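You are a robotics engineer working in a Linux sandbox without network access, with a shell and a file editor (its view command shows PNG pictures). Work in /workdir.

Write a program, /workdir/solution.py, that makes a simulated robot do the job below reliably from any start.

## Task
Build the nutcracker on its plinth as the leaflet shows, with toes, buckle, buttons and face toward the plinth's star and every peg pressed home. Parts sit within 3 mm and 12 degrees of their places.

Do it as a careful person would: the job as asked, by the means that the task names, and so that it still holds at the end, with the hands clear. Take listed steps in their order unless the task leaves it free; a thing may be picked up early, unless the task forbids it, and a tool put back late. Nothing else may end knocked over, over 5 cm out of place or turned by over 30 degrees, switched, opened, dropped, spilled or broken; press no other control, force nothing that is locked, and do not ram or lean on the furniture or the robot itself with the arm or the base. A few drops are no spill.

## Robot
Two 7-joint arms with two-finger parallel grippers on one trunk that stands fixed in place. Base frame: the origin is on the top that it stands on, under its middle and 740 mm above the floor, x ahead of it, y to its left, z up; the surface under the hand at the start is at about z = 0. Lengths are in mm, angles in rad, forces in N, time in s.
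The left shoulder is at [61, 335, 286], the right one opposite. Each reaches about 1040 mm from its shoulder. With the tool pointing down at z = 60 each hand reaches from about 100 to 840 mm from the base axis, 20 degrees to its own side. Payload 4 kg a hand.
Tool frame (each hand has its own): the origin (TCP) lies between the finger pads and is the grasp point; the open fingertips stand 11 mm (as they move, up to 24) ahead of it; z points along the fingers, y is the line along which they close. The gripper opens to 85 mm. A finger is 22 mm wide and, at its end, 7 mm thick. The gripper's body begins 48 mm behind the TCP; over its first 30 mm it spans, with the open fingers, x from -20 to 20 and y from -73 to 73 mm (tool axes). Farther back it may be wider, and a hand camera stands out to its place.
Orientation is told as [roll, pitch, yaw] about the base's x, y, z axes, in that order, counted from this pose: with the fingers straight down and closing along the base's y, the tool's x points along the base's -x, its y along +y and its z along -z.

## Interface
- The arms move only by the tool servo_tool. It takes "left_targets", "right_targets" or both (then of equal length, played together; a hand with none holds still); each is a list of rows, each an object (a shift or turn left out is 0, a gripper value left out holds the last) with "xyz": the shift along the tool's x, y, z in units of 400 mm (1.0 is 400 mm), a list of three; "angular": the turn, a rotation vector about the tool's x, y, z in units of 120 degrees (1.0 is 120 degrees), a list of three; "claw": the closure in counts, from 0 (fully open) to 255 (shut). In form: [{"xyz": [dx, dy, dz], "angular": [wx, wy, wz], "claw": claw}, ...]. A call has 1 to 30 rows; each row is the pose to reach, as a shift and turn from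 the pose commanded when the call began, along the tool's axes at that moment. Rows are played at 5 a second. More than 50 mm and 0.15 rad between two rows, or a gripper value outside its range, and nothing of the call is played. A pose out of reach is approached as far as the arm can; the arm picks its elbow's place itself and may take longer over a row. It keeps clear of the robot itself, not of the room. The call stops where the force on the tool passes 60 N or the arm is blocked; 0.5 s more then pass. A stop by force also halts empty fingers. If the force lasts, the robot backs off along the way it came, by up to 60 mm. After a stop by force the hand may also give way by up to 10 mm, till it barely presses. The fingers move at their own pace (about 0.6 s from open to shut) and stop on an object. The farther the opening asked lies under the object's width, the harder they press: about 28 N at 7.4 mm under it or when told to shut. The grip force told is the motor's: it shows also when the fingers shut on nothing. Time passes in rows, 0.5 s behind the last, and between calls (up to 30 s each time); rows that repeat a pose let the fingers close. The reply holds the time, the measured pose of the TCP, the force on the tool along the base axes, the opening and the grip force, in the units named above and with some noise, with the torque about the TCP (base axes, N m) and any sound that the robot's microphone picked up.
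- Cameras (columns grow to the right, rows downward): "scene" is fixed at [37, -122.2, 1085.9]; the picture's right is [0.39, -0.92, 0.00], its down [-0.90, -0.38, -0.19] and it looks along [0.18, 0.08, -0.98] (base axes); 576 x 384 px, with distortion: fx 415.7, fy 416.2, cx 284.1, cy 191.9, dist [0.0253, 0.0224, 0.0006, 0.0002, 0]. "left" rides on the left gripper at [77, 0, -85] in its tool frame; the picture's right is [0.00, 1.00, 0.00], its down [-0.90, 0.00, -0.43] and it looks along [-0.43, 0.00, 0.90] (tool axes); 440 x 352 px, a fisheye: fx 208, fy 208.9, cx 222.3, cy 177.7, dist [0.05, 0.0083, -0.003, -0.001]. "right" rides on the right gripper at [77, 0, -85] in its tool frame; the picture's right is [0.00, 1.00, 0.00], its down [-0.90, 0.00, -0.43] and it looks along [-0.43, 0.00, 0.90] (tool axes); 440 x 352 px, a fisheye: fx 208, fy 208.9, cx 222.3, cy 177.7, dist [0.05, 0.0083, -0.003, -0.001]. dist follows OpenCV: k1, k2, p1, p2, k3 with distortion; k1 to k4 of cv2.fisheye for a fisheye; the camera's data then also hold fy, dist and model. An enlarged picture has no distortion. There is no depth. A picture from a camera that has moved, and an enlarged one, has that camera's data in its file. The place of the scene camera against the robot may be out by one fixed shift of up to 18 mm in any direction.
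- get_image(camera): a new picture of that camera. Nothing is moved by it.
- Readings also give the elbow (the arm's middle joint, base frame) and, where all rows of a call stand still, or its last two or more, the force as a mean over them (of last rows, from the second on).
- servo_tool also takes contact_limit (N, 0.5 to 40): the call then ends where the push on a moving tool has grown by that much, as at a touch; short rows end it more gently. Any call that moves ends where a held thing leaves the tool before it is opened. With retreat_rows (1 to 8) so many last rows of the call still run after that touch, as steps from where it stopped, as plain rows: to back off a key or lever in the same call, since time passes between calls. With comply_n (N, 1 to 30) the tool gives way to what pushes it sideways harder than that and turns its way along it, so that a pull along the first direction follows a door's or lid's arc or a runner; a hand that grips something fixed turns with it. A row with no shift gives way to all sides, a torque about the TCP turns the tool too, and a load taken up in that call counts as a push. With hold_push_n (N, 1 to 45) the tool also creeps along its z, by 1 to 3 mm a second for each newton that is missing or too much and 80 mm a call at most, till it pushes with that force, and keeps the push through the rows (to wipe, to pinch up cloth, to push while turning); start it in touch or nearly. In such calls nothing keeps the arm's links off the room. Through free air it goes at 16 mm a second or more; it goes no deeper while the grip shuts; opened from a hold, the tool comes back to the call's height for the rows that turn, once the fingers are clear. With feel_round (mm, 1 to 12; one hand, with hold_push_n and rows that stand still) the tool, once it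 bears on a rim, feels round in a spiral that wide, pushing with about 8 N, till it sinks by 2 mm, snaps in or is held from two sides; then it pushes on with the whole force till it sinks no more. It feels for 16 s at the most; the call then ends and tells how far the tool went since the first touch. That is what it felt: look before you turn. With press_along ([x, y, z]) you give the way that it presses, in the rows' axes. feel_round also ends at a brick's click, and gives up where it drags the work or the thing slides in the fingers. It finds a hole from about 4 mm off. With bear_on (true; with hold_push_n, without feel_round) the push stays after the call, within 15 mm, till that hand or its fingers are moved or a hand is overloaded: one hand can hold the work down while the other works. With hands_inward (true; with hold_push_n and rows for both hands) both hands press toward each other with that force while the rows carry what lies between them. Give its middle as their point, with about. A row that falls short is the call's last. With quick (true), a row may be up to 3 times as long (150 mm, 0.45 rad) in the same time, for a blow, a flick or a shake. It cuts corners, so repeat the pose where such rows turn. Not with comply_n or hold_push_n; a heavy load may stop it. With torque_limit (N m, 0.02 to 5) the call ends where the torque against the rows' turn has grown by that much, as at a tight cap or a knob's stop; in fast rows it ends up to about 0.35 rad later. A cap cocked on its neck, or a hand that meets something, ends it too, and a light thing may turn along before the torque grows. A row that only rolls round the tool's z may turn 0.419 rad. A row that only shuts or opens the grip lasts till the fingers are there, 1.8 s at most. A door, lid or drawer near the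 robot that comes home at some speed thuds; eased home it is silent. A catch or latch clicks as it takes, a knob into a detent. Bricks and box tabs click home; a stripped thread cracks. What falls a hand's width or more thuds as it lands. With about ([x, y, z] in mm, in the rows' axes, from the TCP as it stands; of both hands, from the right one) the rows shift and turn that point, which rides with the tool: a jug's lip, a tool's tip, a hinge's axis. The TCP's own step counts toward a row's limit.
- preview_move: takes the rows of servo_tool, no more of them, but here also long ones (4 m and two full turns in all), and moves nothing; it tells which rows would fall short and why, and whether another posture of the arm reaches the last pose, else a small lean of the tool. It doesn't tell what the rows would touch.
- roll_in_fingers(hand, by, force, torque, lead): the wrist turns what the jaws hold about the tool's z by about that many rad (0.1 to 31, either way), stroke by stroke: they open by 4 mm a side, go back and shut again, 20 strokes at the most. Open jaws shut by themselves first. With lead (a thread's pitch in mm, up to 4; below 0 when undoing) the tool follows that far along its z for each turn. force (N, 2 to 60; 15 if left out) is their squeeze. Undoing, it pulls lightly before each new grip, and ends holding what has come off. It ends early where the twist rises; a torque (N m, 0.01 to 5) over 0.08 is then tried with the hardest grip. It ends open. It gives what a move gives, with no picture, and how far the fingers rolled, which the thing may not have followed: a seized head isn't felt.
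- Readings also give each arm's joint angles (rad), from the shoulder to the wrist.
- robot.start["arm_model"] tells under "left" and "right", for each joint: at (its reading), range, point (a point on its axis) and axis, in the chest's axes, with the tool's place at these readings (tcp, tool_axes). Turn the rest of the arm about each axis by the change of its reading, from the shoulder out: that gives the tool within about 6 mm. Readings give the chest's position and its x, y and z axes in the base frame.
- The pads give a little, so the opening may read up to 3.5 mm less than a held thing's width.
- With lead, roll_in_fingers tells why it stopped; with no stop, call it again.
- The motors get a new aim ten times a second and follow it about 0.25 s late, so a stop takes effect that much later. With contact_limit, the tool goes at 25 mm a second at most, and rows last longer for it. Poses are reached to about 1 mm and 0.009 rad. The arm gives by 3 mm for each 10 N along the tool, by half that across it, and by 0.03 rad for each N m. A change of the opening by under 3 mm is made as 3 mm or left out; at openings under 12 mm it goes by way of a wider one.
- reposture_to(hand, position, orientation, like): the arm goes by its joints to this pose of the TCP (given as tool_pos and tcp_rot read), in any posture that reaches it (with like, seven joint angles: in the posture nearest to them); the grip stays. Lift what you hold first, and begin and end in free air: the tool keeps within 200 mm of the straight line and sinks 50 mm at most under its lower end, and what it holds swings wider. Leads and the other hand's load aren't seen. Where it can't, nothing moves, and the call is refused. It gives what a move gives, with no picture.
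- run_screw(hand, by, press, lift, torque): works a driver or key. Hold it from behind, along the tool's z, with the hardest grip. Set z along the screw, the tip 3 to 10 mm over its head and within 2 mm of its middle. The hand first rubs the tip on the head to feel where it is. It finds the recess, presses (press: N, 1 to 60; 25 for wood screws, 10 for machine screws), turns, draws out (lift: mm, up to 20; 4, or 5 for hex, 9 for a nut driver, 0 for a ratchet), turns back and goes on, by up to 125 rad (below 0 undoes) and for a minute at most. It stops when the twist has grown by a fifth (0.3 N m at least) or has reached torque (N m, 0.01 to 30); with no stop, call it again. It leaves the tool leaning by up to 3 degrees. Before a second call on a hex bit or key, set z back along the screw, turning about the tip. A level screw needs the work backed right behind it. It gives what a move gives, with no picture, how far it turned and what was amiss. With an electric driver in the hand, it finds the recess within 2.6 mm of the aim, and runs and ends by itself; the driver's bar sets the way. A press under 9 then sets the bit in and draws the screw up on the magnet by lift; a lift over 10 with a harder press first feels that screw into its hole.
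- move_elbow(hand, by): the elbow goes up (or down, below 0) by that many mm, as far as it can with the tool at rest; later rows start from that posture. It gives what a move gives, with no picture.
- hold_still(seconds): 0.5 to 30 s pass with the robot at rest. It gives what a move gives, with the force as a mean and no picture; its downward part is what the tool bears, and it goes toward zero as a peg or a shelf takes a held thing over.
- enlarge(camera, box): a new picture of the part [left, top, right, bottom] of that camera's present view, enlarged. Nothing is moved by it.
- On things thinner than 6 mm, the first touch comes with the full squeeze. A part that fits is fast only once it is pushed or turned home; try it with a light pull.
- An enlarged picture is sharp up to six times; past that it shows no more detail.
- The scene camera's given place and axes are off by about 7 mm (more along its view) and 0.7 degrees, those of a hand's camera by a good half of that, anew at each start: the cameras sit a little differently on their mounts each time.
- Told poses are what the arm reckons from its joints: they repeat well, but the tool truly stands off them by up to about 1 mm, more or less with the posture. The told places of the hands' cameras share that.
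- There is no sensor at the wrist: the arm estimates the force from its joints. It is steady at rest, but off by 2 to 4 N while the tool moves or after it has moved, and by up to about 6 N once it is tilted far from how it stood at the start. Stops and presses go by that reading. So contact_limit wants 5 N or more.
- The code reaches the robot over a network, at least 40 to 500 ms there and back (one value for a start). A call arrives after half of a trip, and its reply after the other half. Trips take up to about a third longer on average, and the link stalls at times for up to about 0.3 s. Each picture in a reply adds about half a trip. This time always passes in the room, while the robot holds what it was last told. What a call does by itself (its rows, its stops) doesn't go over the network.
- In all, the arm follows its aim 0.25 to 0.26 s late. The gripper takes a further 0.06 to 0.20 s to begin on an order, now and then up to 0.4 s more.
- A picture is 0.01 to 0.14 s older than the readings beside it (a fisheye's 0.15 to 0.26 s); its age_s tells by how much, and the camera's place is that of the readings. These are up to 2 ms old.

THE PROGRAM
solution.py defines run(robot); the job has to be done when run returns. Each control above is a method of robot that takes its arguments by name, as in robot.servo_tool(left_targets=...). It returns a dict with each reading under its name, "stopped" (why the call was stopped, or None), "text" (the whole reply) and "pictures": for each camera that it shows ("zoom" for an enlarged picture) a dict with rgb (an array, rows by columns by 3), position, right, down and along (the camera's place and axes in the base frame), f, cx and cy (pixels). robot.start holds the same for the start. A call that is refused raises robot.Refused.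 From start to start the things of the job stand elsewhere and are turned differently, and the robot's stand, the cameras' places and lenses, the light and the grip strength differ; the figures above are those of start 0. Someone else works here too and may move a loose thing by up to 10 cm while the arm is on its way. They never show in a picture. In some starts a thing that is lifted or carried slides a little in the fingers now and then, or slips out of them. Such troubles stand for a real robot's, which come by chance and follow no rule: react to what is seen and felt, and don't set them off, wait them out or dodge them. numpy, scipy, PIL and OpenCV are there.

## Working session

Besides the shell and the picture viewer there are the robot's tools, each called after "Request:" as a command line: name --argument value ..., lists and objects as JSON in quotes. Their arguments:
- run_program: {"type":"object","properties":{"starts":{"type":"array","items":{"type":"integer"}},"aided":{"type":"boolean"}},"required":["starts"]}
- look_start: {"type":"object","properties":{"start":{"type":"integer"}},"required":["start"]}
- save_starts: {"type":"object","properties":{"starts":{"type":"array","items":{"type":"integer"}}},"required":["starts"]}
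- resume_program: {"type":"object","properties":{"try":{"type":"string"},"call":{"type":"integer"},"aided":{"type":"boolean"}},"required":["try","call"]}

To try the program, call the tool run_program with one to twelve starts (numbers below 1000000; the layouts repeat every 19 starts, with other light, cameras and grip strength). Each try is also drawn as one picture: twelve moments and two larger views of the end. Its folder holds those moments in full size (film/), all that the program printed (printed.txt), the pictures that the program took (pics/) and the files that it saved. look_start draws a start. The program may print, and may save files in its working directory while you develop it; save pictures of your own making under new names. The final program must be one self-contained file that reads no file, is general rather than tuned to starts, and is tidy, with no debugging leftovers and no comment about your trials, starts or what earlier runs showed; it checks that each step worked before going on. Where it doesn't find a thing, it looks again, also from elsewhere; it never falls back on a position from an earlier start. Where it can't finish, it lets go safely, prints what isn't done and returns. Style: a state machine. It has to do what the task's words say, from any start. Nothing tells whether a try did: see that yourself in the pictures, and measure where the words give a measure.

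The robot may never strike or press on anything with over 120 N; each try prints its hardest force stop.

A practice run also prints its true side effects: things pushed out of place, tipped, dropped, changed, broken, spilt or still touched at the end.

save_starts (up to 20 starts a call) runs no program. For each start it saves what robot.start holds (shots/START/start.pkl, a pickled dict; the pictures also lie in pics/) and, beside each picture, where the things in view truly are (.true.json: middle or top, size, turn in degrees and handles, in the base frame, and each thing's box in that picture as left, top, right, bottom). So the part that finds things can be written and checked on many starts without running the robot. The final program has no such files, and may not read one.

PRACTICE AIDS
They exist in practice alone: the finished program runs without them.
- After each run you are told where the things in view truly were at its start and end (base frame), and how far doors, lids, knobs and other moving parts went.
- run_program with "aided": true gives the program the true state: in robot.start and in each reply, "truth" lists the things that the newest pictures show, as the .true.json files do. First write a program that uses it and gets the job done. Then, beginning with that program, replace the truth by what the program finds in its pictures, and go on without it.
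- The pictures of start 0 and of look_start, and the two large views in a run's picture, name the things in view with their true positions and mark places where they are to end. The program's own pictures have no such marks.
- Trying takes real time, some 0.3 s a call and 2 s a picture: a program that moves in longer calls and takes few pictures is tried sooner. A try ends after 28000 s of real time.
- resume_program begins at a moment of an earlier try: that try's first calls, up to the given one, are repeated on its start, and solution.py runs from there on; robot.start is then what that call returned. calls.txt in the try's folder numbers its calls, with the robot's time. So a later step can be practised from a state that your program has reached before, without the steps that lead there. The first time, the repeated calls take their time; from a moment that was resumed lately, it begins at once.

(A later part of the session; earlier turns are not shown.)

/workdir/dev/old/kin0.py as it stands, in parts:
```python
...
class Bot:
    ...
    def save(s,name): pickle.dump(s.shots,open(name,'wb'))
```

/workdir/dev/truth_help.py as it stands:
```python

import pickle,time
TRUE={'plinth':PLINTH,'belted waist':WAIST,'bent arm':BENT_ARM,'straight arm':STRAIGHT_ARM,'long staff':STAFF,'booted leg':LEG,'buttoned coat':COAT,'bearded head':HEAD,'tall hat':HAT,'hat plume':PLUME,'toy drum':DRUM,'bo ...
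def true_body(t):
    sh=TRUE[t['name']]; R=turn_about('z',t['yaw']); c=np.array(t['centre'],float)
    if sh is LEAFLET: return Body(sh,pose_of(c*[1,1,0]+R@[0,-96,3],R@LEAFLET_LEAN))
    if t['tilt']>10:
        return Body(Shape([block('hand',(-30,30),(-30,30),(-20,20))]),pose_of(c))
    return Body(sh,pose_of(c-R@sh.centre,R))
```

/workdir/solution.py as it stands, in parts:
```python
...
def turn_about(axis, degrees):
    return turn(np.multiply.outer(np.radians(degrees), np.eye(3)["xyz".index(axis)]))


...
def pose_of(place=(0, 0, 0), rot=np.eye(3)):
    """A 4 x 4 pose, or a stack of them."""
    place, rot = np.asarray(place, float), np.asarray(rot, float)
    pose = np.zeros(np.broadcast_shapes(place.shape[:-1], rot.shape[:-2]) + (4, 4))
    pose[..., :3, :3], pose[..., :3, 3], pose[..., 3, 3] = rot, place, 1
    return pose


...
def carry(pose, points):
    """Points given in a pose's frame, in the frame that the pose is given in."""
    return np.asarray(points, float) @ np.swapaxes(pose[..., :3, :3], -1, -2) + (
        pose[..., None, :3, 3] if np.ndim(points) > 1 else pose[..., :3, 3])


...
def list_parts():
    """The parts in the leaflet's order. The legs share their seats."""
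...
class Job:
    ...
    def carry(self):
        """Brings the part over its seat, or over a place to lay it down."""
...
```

```bash
cd /workdir/dev; cat > t_end.py <<'E'
from dv import *
# per start: plinth, waist, bent, straight, staff, leg, leg, coat, head, hat, plume, drum  (x y z turn)
D={120:"328 -62 12 28;323 -51 99 28;301 -78 141 27;352 -36 136 28;299 -93 105 0;314 -62 55 27;337 -50 55 29;323 -51 131 28;323 -51 175 29;323 -51 216 0;323 -51 251 0;377 -61 32 0",
121:"369 -91 12 71;358 -87 99 71;360 -122 141 71;368 -56 136 71;371 -134 105 0;358 -101 55 72;367 -76 55 71;358 -87 131 71;358 -87 175 71;358 -87 216 0;358 -87 251 0;404 -56 32 0",
122:"310 -78 12 -29;317 -68 99 -30;282 -63 141 -30;345 -84 136 -30;269 -71 105 0;302 -66 55 -31;325 -79 55 -28;317 -68 131 -30;317 -68 175 -30;317 -68 216 0;317 -68 251 0;338 -119 32 0",
123:"403 -3 12 178;402 -15 99 178;435 -3 141 178;370 -14 136 178;444 10 105 0;389 -9 55 177;415 -10 55 176;402 -15 131 178;402 -15 175 178;402 -15 216 0;402 -15 251 0;359 21 32 0",
124:"432 4 12 -61;442 10 99 -61;415 32 141 -61;458 -18 136 -61;399 32 105 0;444 -4 55 -61;431 18 55 -60;442 10 131 -61;442 10 175 -61;442 10 216 0;442 10 251 0;434 -45 32 0",
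125:"312 -14 12 10;309 -2 99 10;280 -21 141 10;341 3 136 10;274 -35 105 0;323 -5 55 9;298 -10 55 10;310 -2 131 10;310 -2 175 10;310 -2 216 0;310 -2 251 0;359 -28 32 0",
126:"296 -16 12 12;294 -4 99 12;265 -24 141 12;326 3 136 12;260 -39 105 0;308 -7 55 13;282 -13 55 12;294 -4 131 12;294 -4 175 11;294 -4 216 0;294 -4 251 0;344 -29 32 0",
127:"336 -77 12 -177;337 -89 99 -177;369 -74 141 -177;305 -91 136 -177;376 -60 105 0;350 -83 55 -178;324 -84 55 -176;337 -89 131 -177;337 -89 175 -178;337 -89 216 0;337 -89 251 0;291 -57 32 0",
128:"399 4 12 -22;403 16 99 -22;369 15 141 -22;434 4 136 -22;357 5 105 0;413 5 55 -22;389 15 55 -22;404 15 131 -22;404 15 175 -21;404 15 216 0;404 15 251 0;431 -33 32 0",
129:"347 -26 12 -169;350 -38 99 -169;379 -19 141 -170;318 -44 136 -169;384 -5 105 0;361 -30 55 -170;335 -35 55 -170;350 -38 131 -169;350 -38 175 -169;350 -38 216 0;350 -38 251 0;300 -13 32 0",
130:"368 128 12 177;367 116 99 178;401 128 141 178;335 117 136 178;408 141 105 0;355 122 55 173;381 121 55 173;368 116 131 178;368 116 175 178;368 116 216 0;368 116 251 0;325 152 32 0",
131:"312 -38 12 42;304 -30 99 42;289 -61 141 42;328 -8 136 42;292 -77 105 0;317 -25 55 42;298 -42 55 43;304 -30 131 42;304 -30 175 44;304 -30 216 0;304 -30 251 0;359 -25 32 0"}
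P={p.name:p for p in list_parts()}
names=['waist','bent arm','straight arm','staff','first leg','second leg','coat','head','hat','plume','drum']
for n,s in D.items():
    R=np.array([r.split() for r in s.split(';')],float); F=pose_of(R[0,:3]*(1,1,0),turn_about('z',R[0,3])); e=[];a=[]
    for nm,r in zip(names,R[1:]):
        p=P[nm]; c=(p.shape.corners.min(0)+p.shape.corners.max(0))/2
        e.append(min(np.linalg.norm(carry(F,np.add(seat,c))-r[:3]) for seat in p.seats))
        a.append(0 if p.symmetric else abs((r[3]-R[0,3]+180)%360-180))
    print(n,'max mm %.1f (%s)'%(max(e),names[np.argmax(e)]),'max deg',max(a))
E
python3 t_end.py; cmp ../solution.py ../runs/056_start131/solution.py && echo same; python3 lint.py; grep -n -i -E "open\(|pickle|truth|start [0-9]|trial run|debug|TODO" ../solution.py | head
python3 -c "
from PIL import Image,ImageDraw
o=Image.new('RGB',(1800,4*400))
for k,n in enumerate(range(120,132)):
    im=Image.open(f'/workdir/runs/056_start{n}/film.png').crop((20,600,620,1000)); ImageDraw.Draw(im).text((5,5),str(n),fill=(255,0,0)); o.paste(im,((k%3)*600,(k//3)*400))
o.save('/workdir/v/a.png')"
```

```text
120 max mm 1.7 (bent arm) max deg 1.0
121 max mm 1.3 (staff) max deg 1.0
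122 max mm 2.1 (staff) max deg 2.0
123 max mm 1.4 (head) max deg 2.0
124 max mm 1.2 (straight arm) max deg 1.0
125 max mm 1.5 (straight arm) max deg 1.0
126 max mm 1.6 (head) max deg 1.0
127 max mm 1.4 (head) max deg 1.0
128 max mm 1.7 (staff) max deg 1.0
129 max mm 1.8 (head) max deg 1.0
130 max mm 1.7 (staff) max deg 4.0
131 max mm 1.1 (straight arm) max deg 2.0
same
no docstring: ['head_solids']
long [] blank3 0
```

View /workdir/v/a.png

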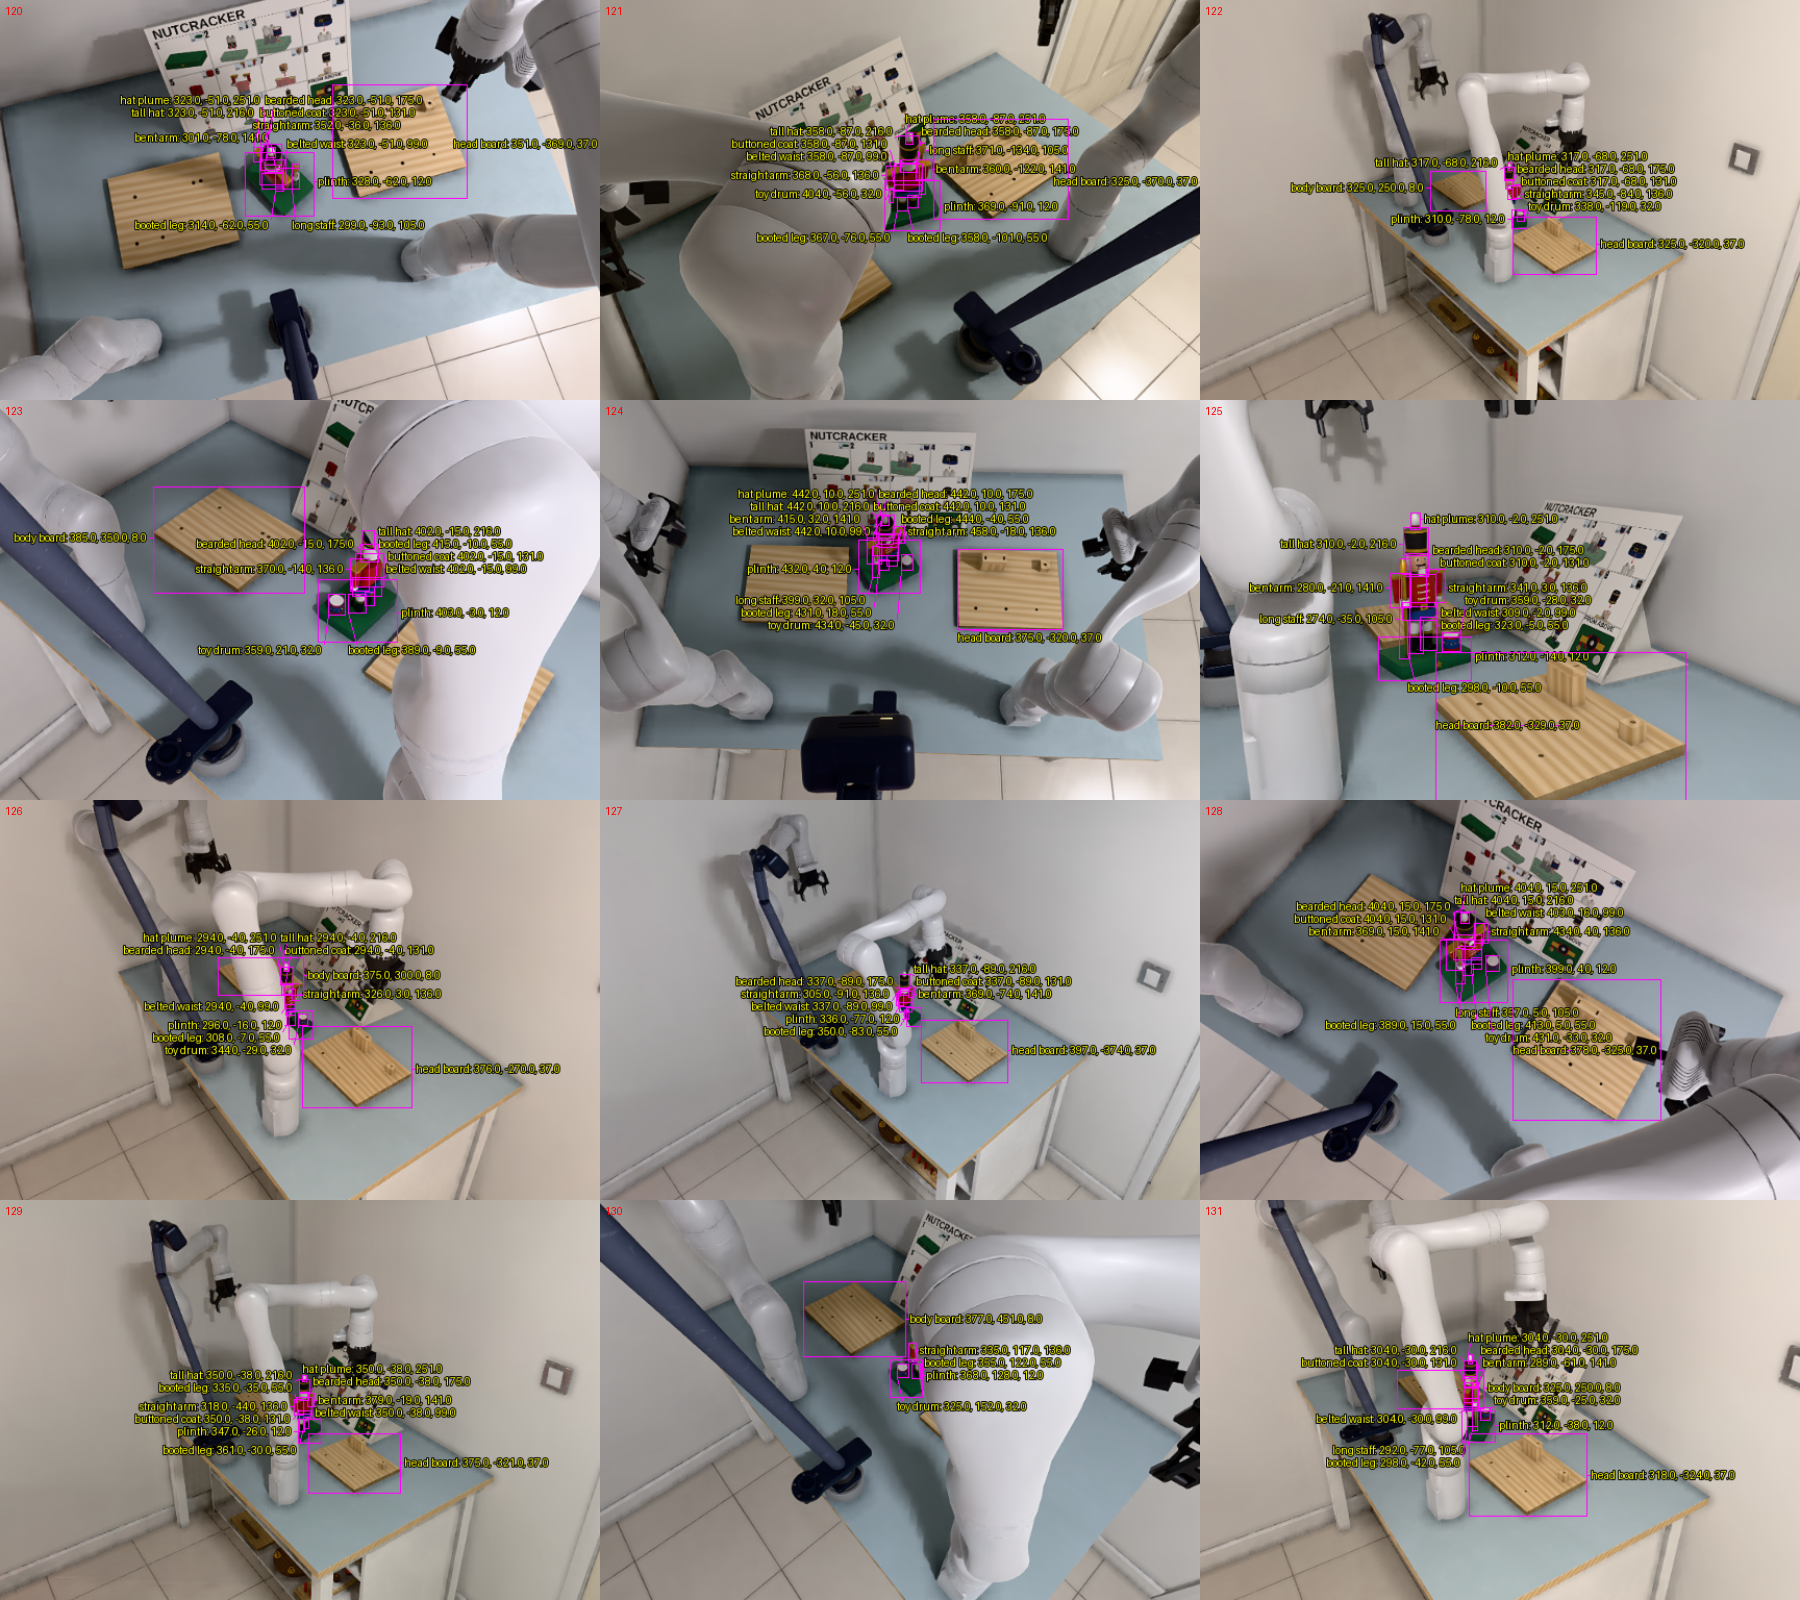

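View /workdir/runs/056_start130/film.png

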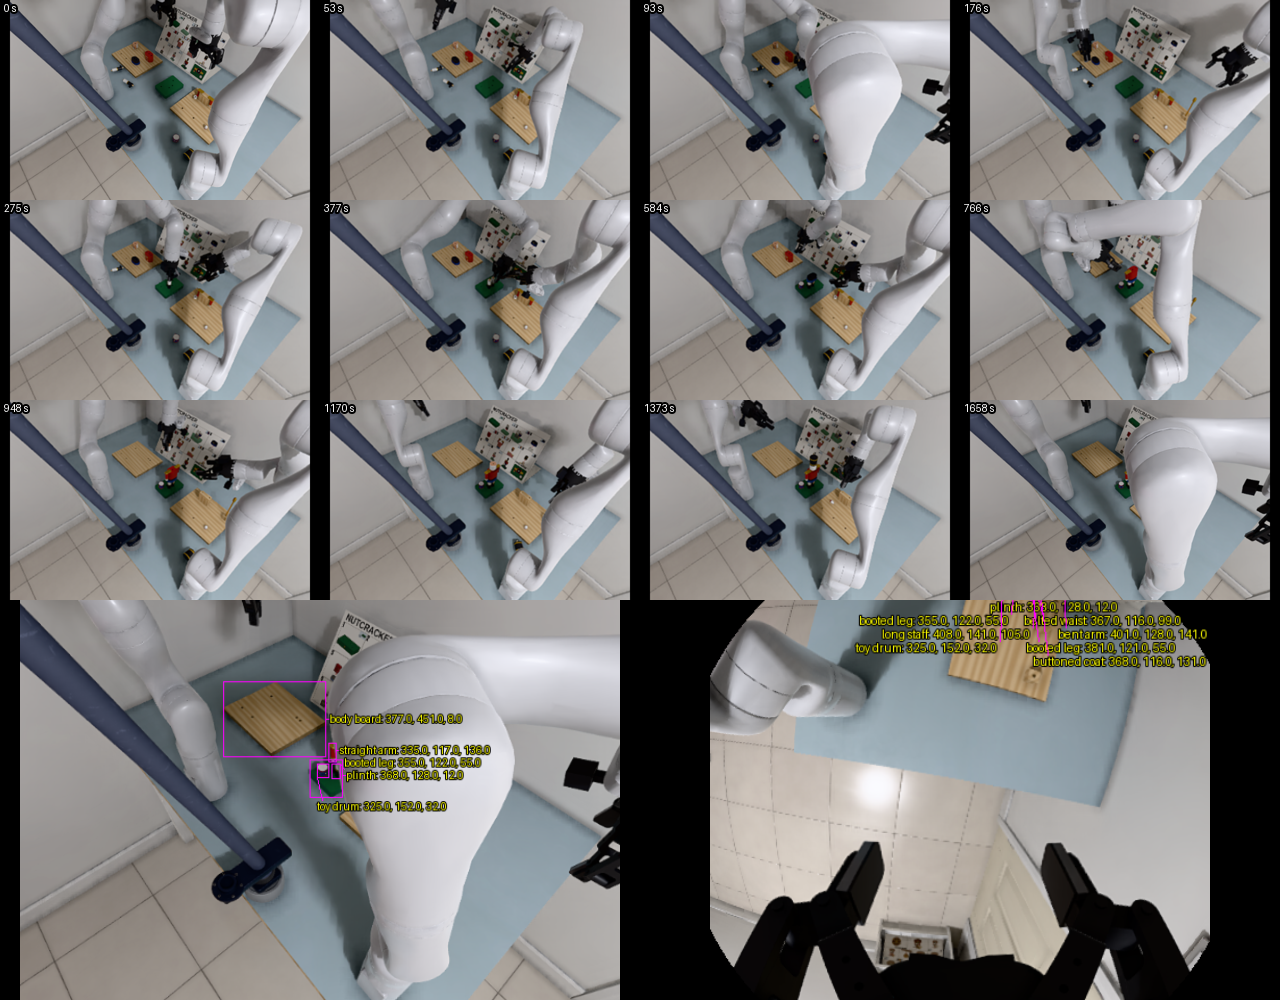

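```bash
cd /workdir/runs; python3 -c "
from PIL import Image,ImageDraw
import glob
o=Image.new('RGB',(1800,4*400))
for k,n in enumerate(range(120,132)):
    fs=sorted(glob.glob(f'056_start{n}/film/*.png'))
    a=Image.open(fs[0]).convert('RGB'); b=Image.open(fs[-2 if n in(121,123,130) else -1]).convert('RGB')
    im=Image.blend(a,b,0.5).crop((20,0,620,400)); ImageDraw.Draw(im).text((5,5),str(n),fill=(255,0,0)); o.paste(im,((k%3)*600,(k//3)*400))
o.save('/workdir/v/a.png')"; grep -c "left the tool" 056_start*/printed.txt
```

```text
056_start120/printed.txt:0
056_start121/printed.txt:2
056_start122/printed.txt:0
056_start123/printed.txt:0
056_start124/printed.txt:1
056_start125/printed.txt:0
056_start126/printed.txt:1
056_start127/printed.txt:0
056_start128/printed.txt:3
056_start129/printed.txt:3
056_start130/printed.txt:3
056_start131/printed.txt:1
```

View /workdir/v/a.png

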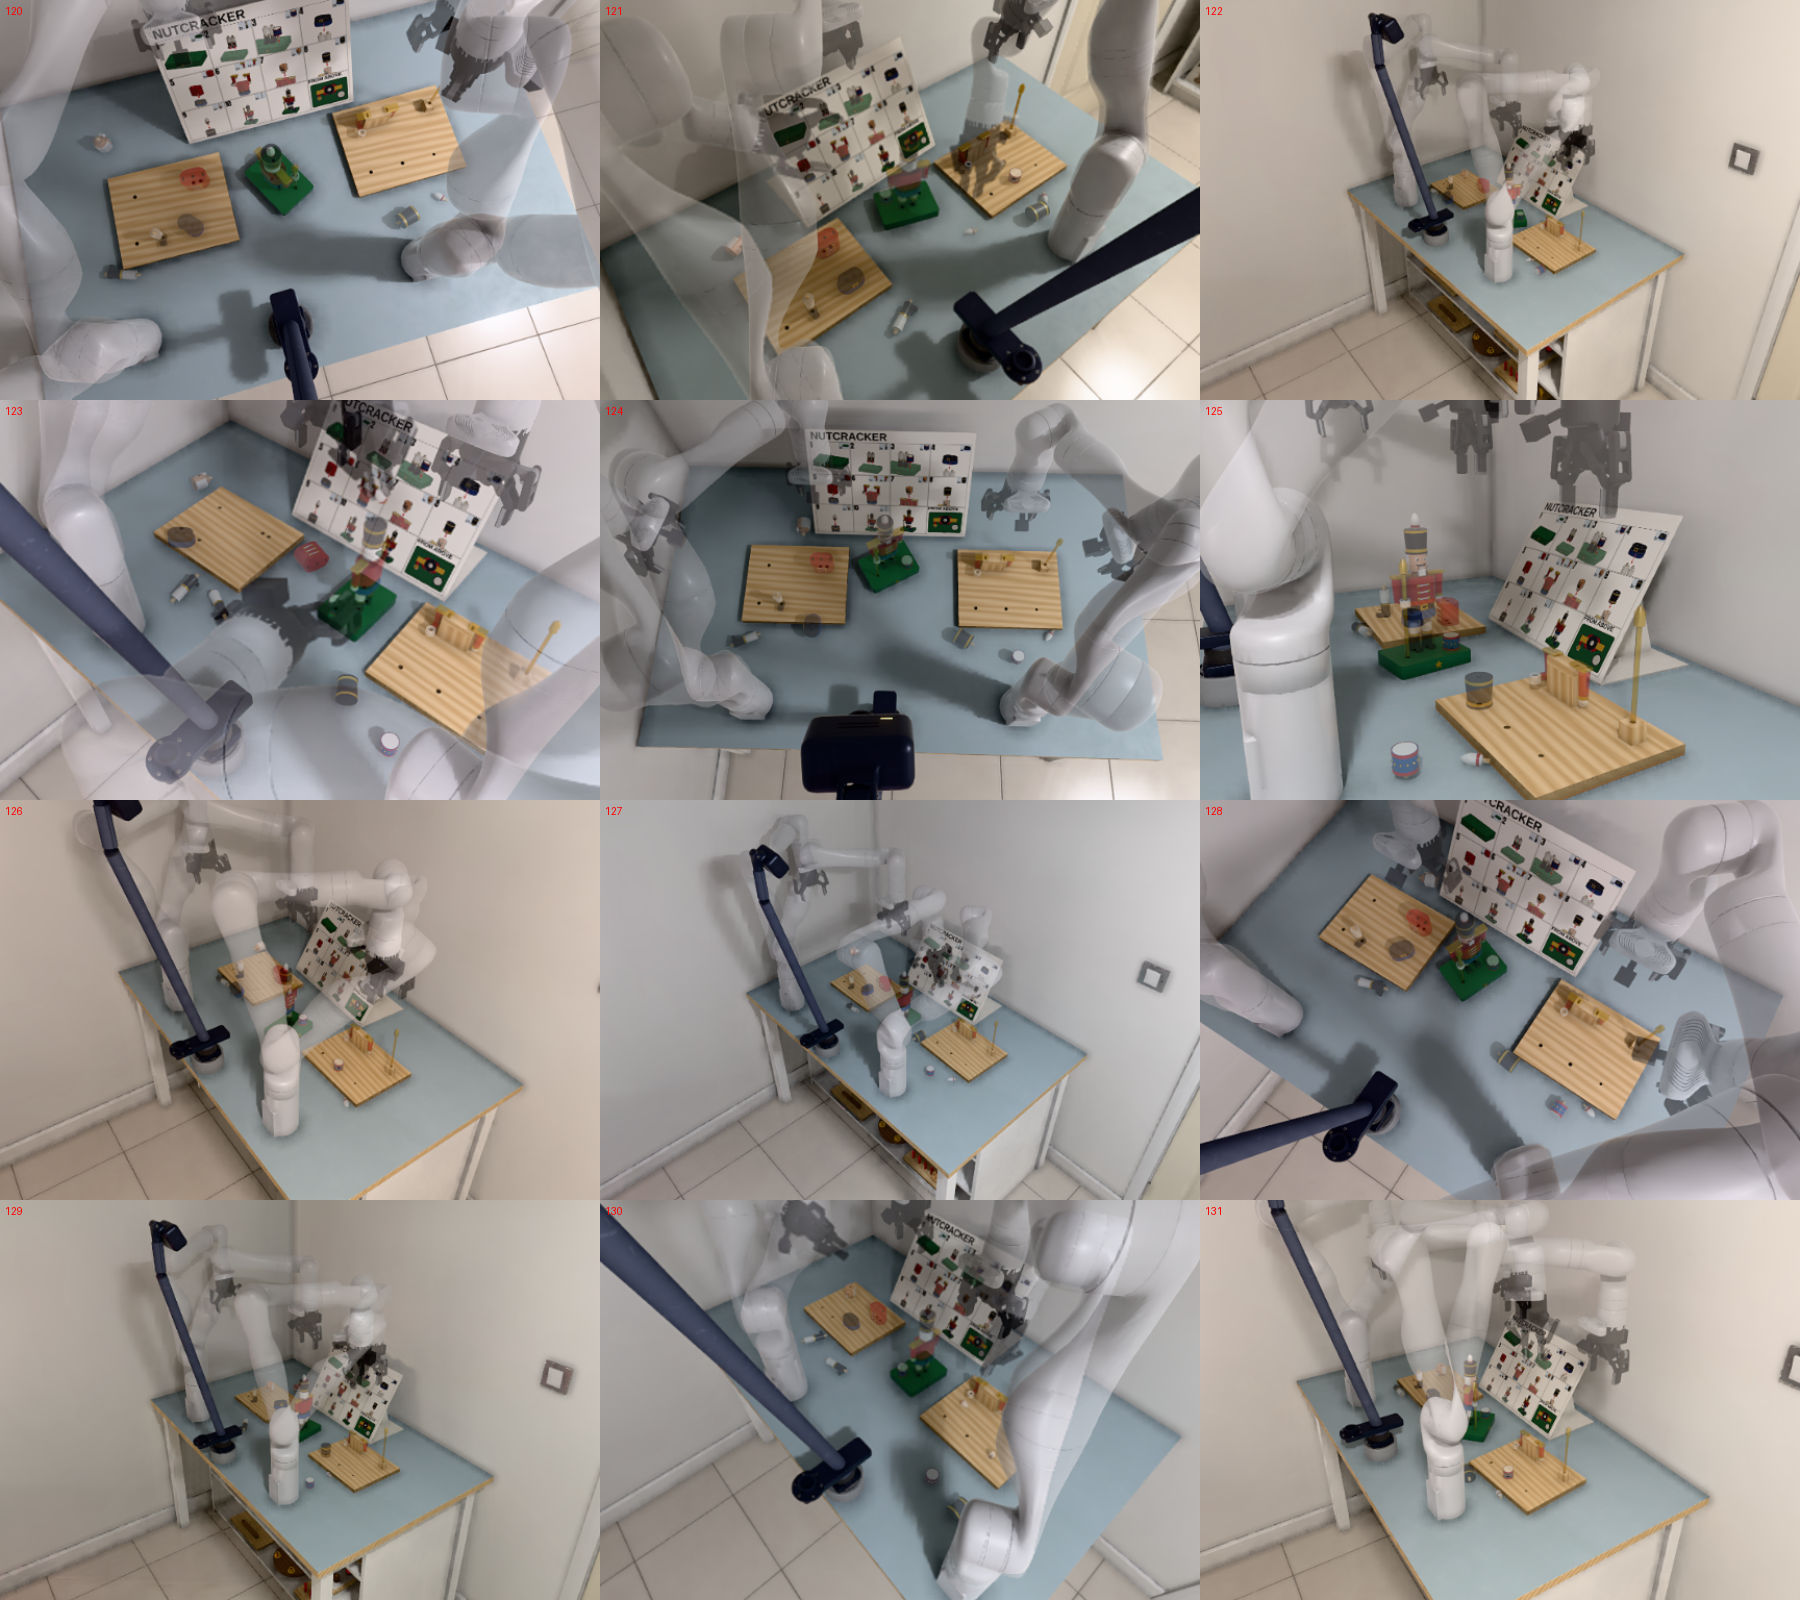

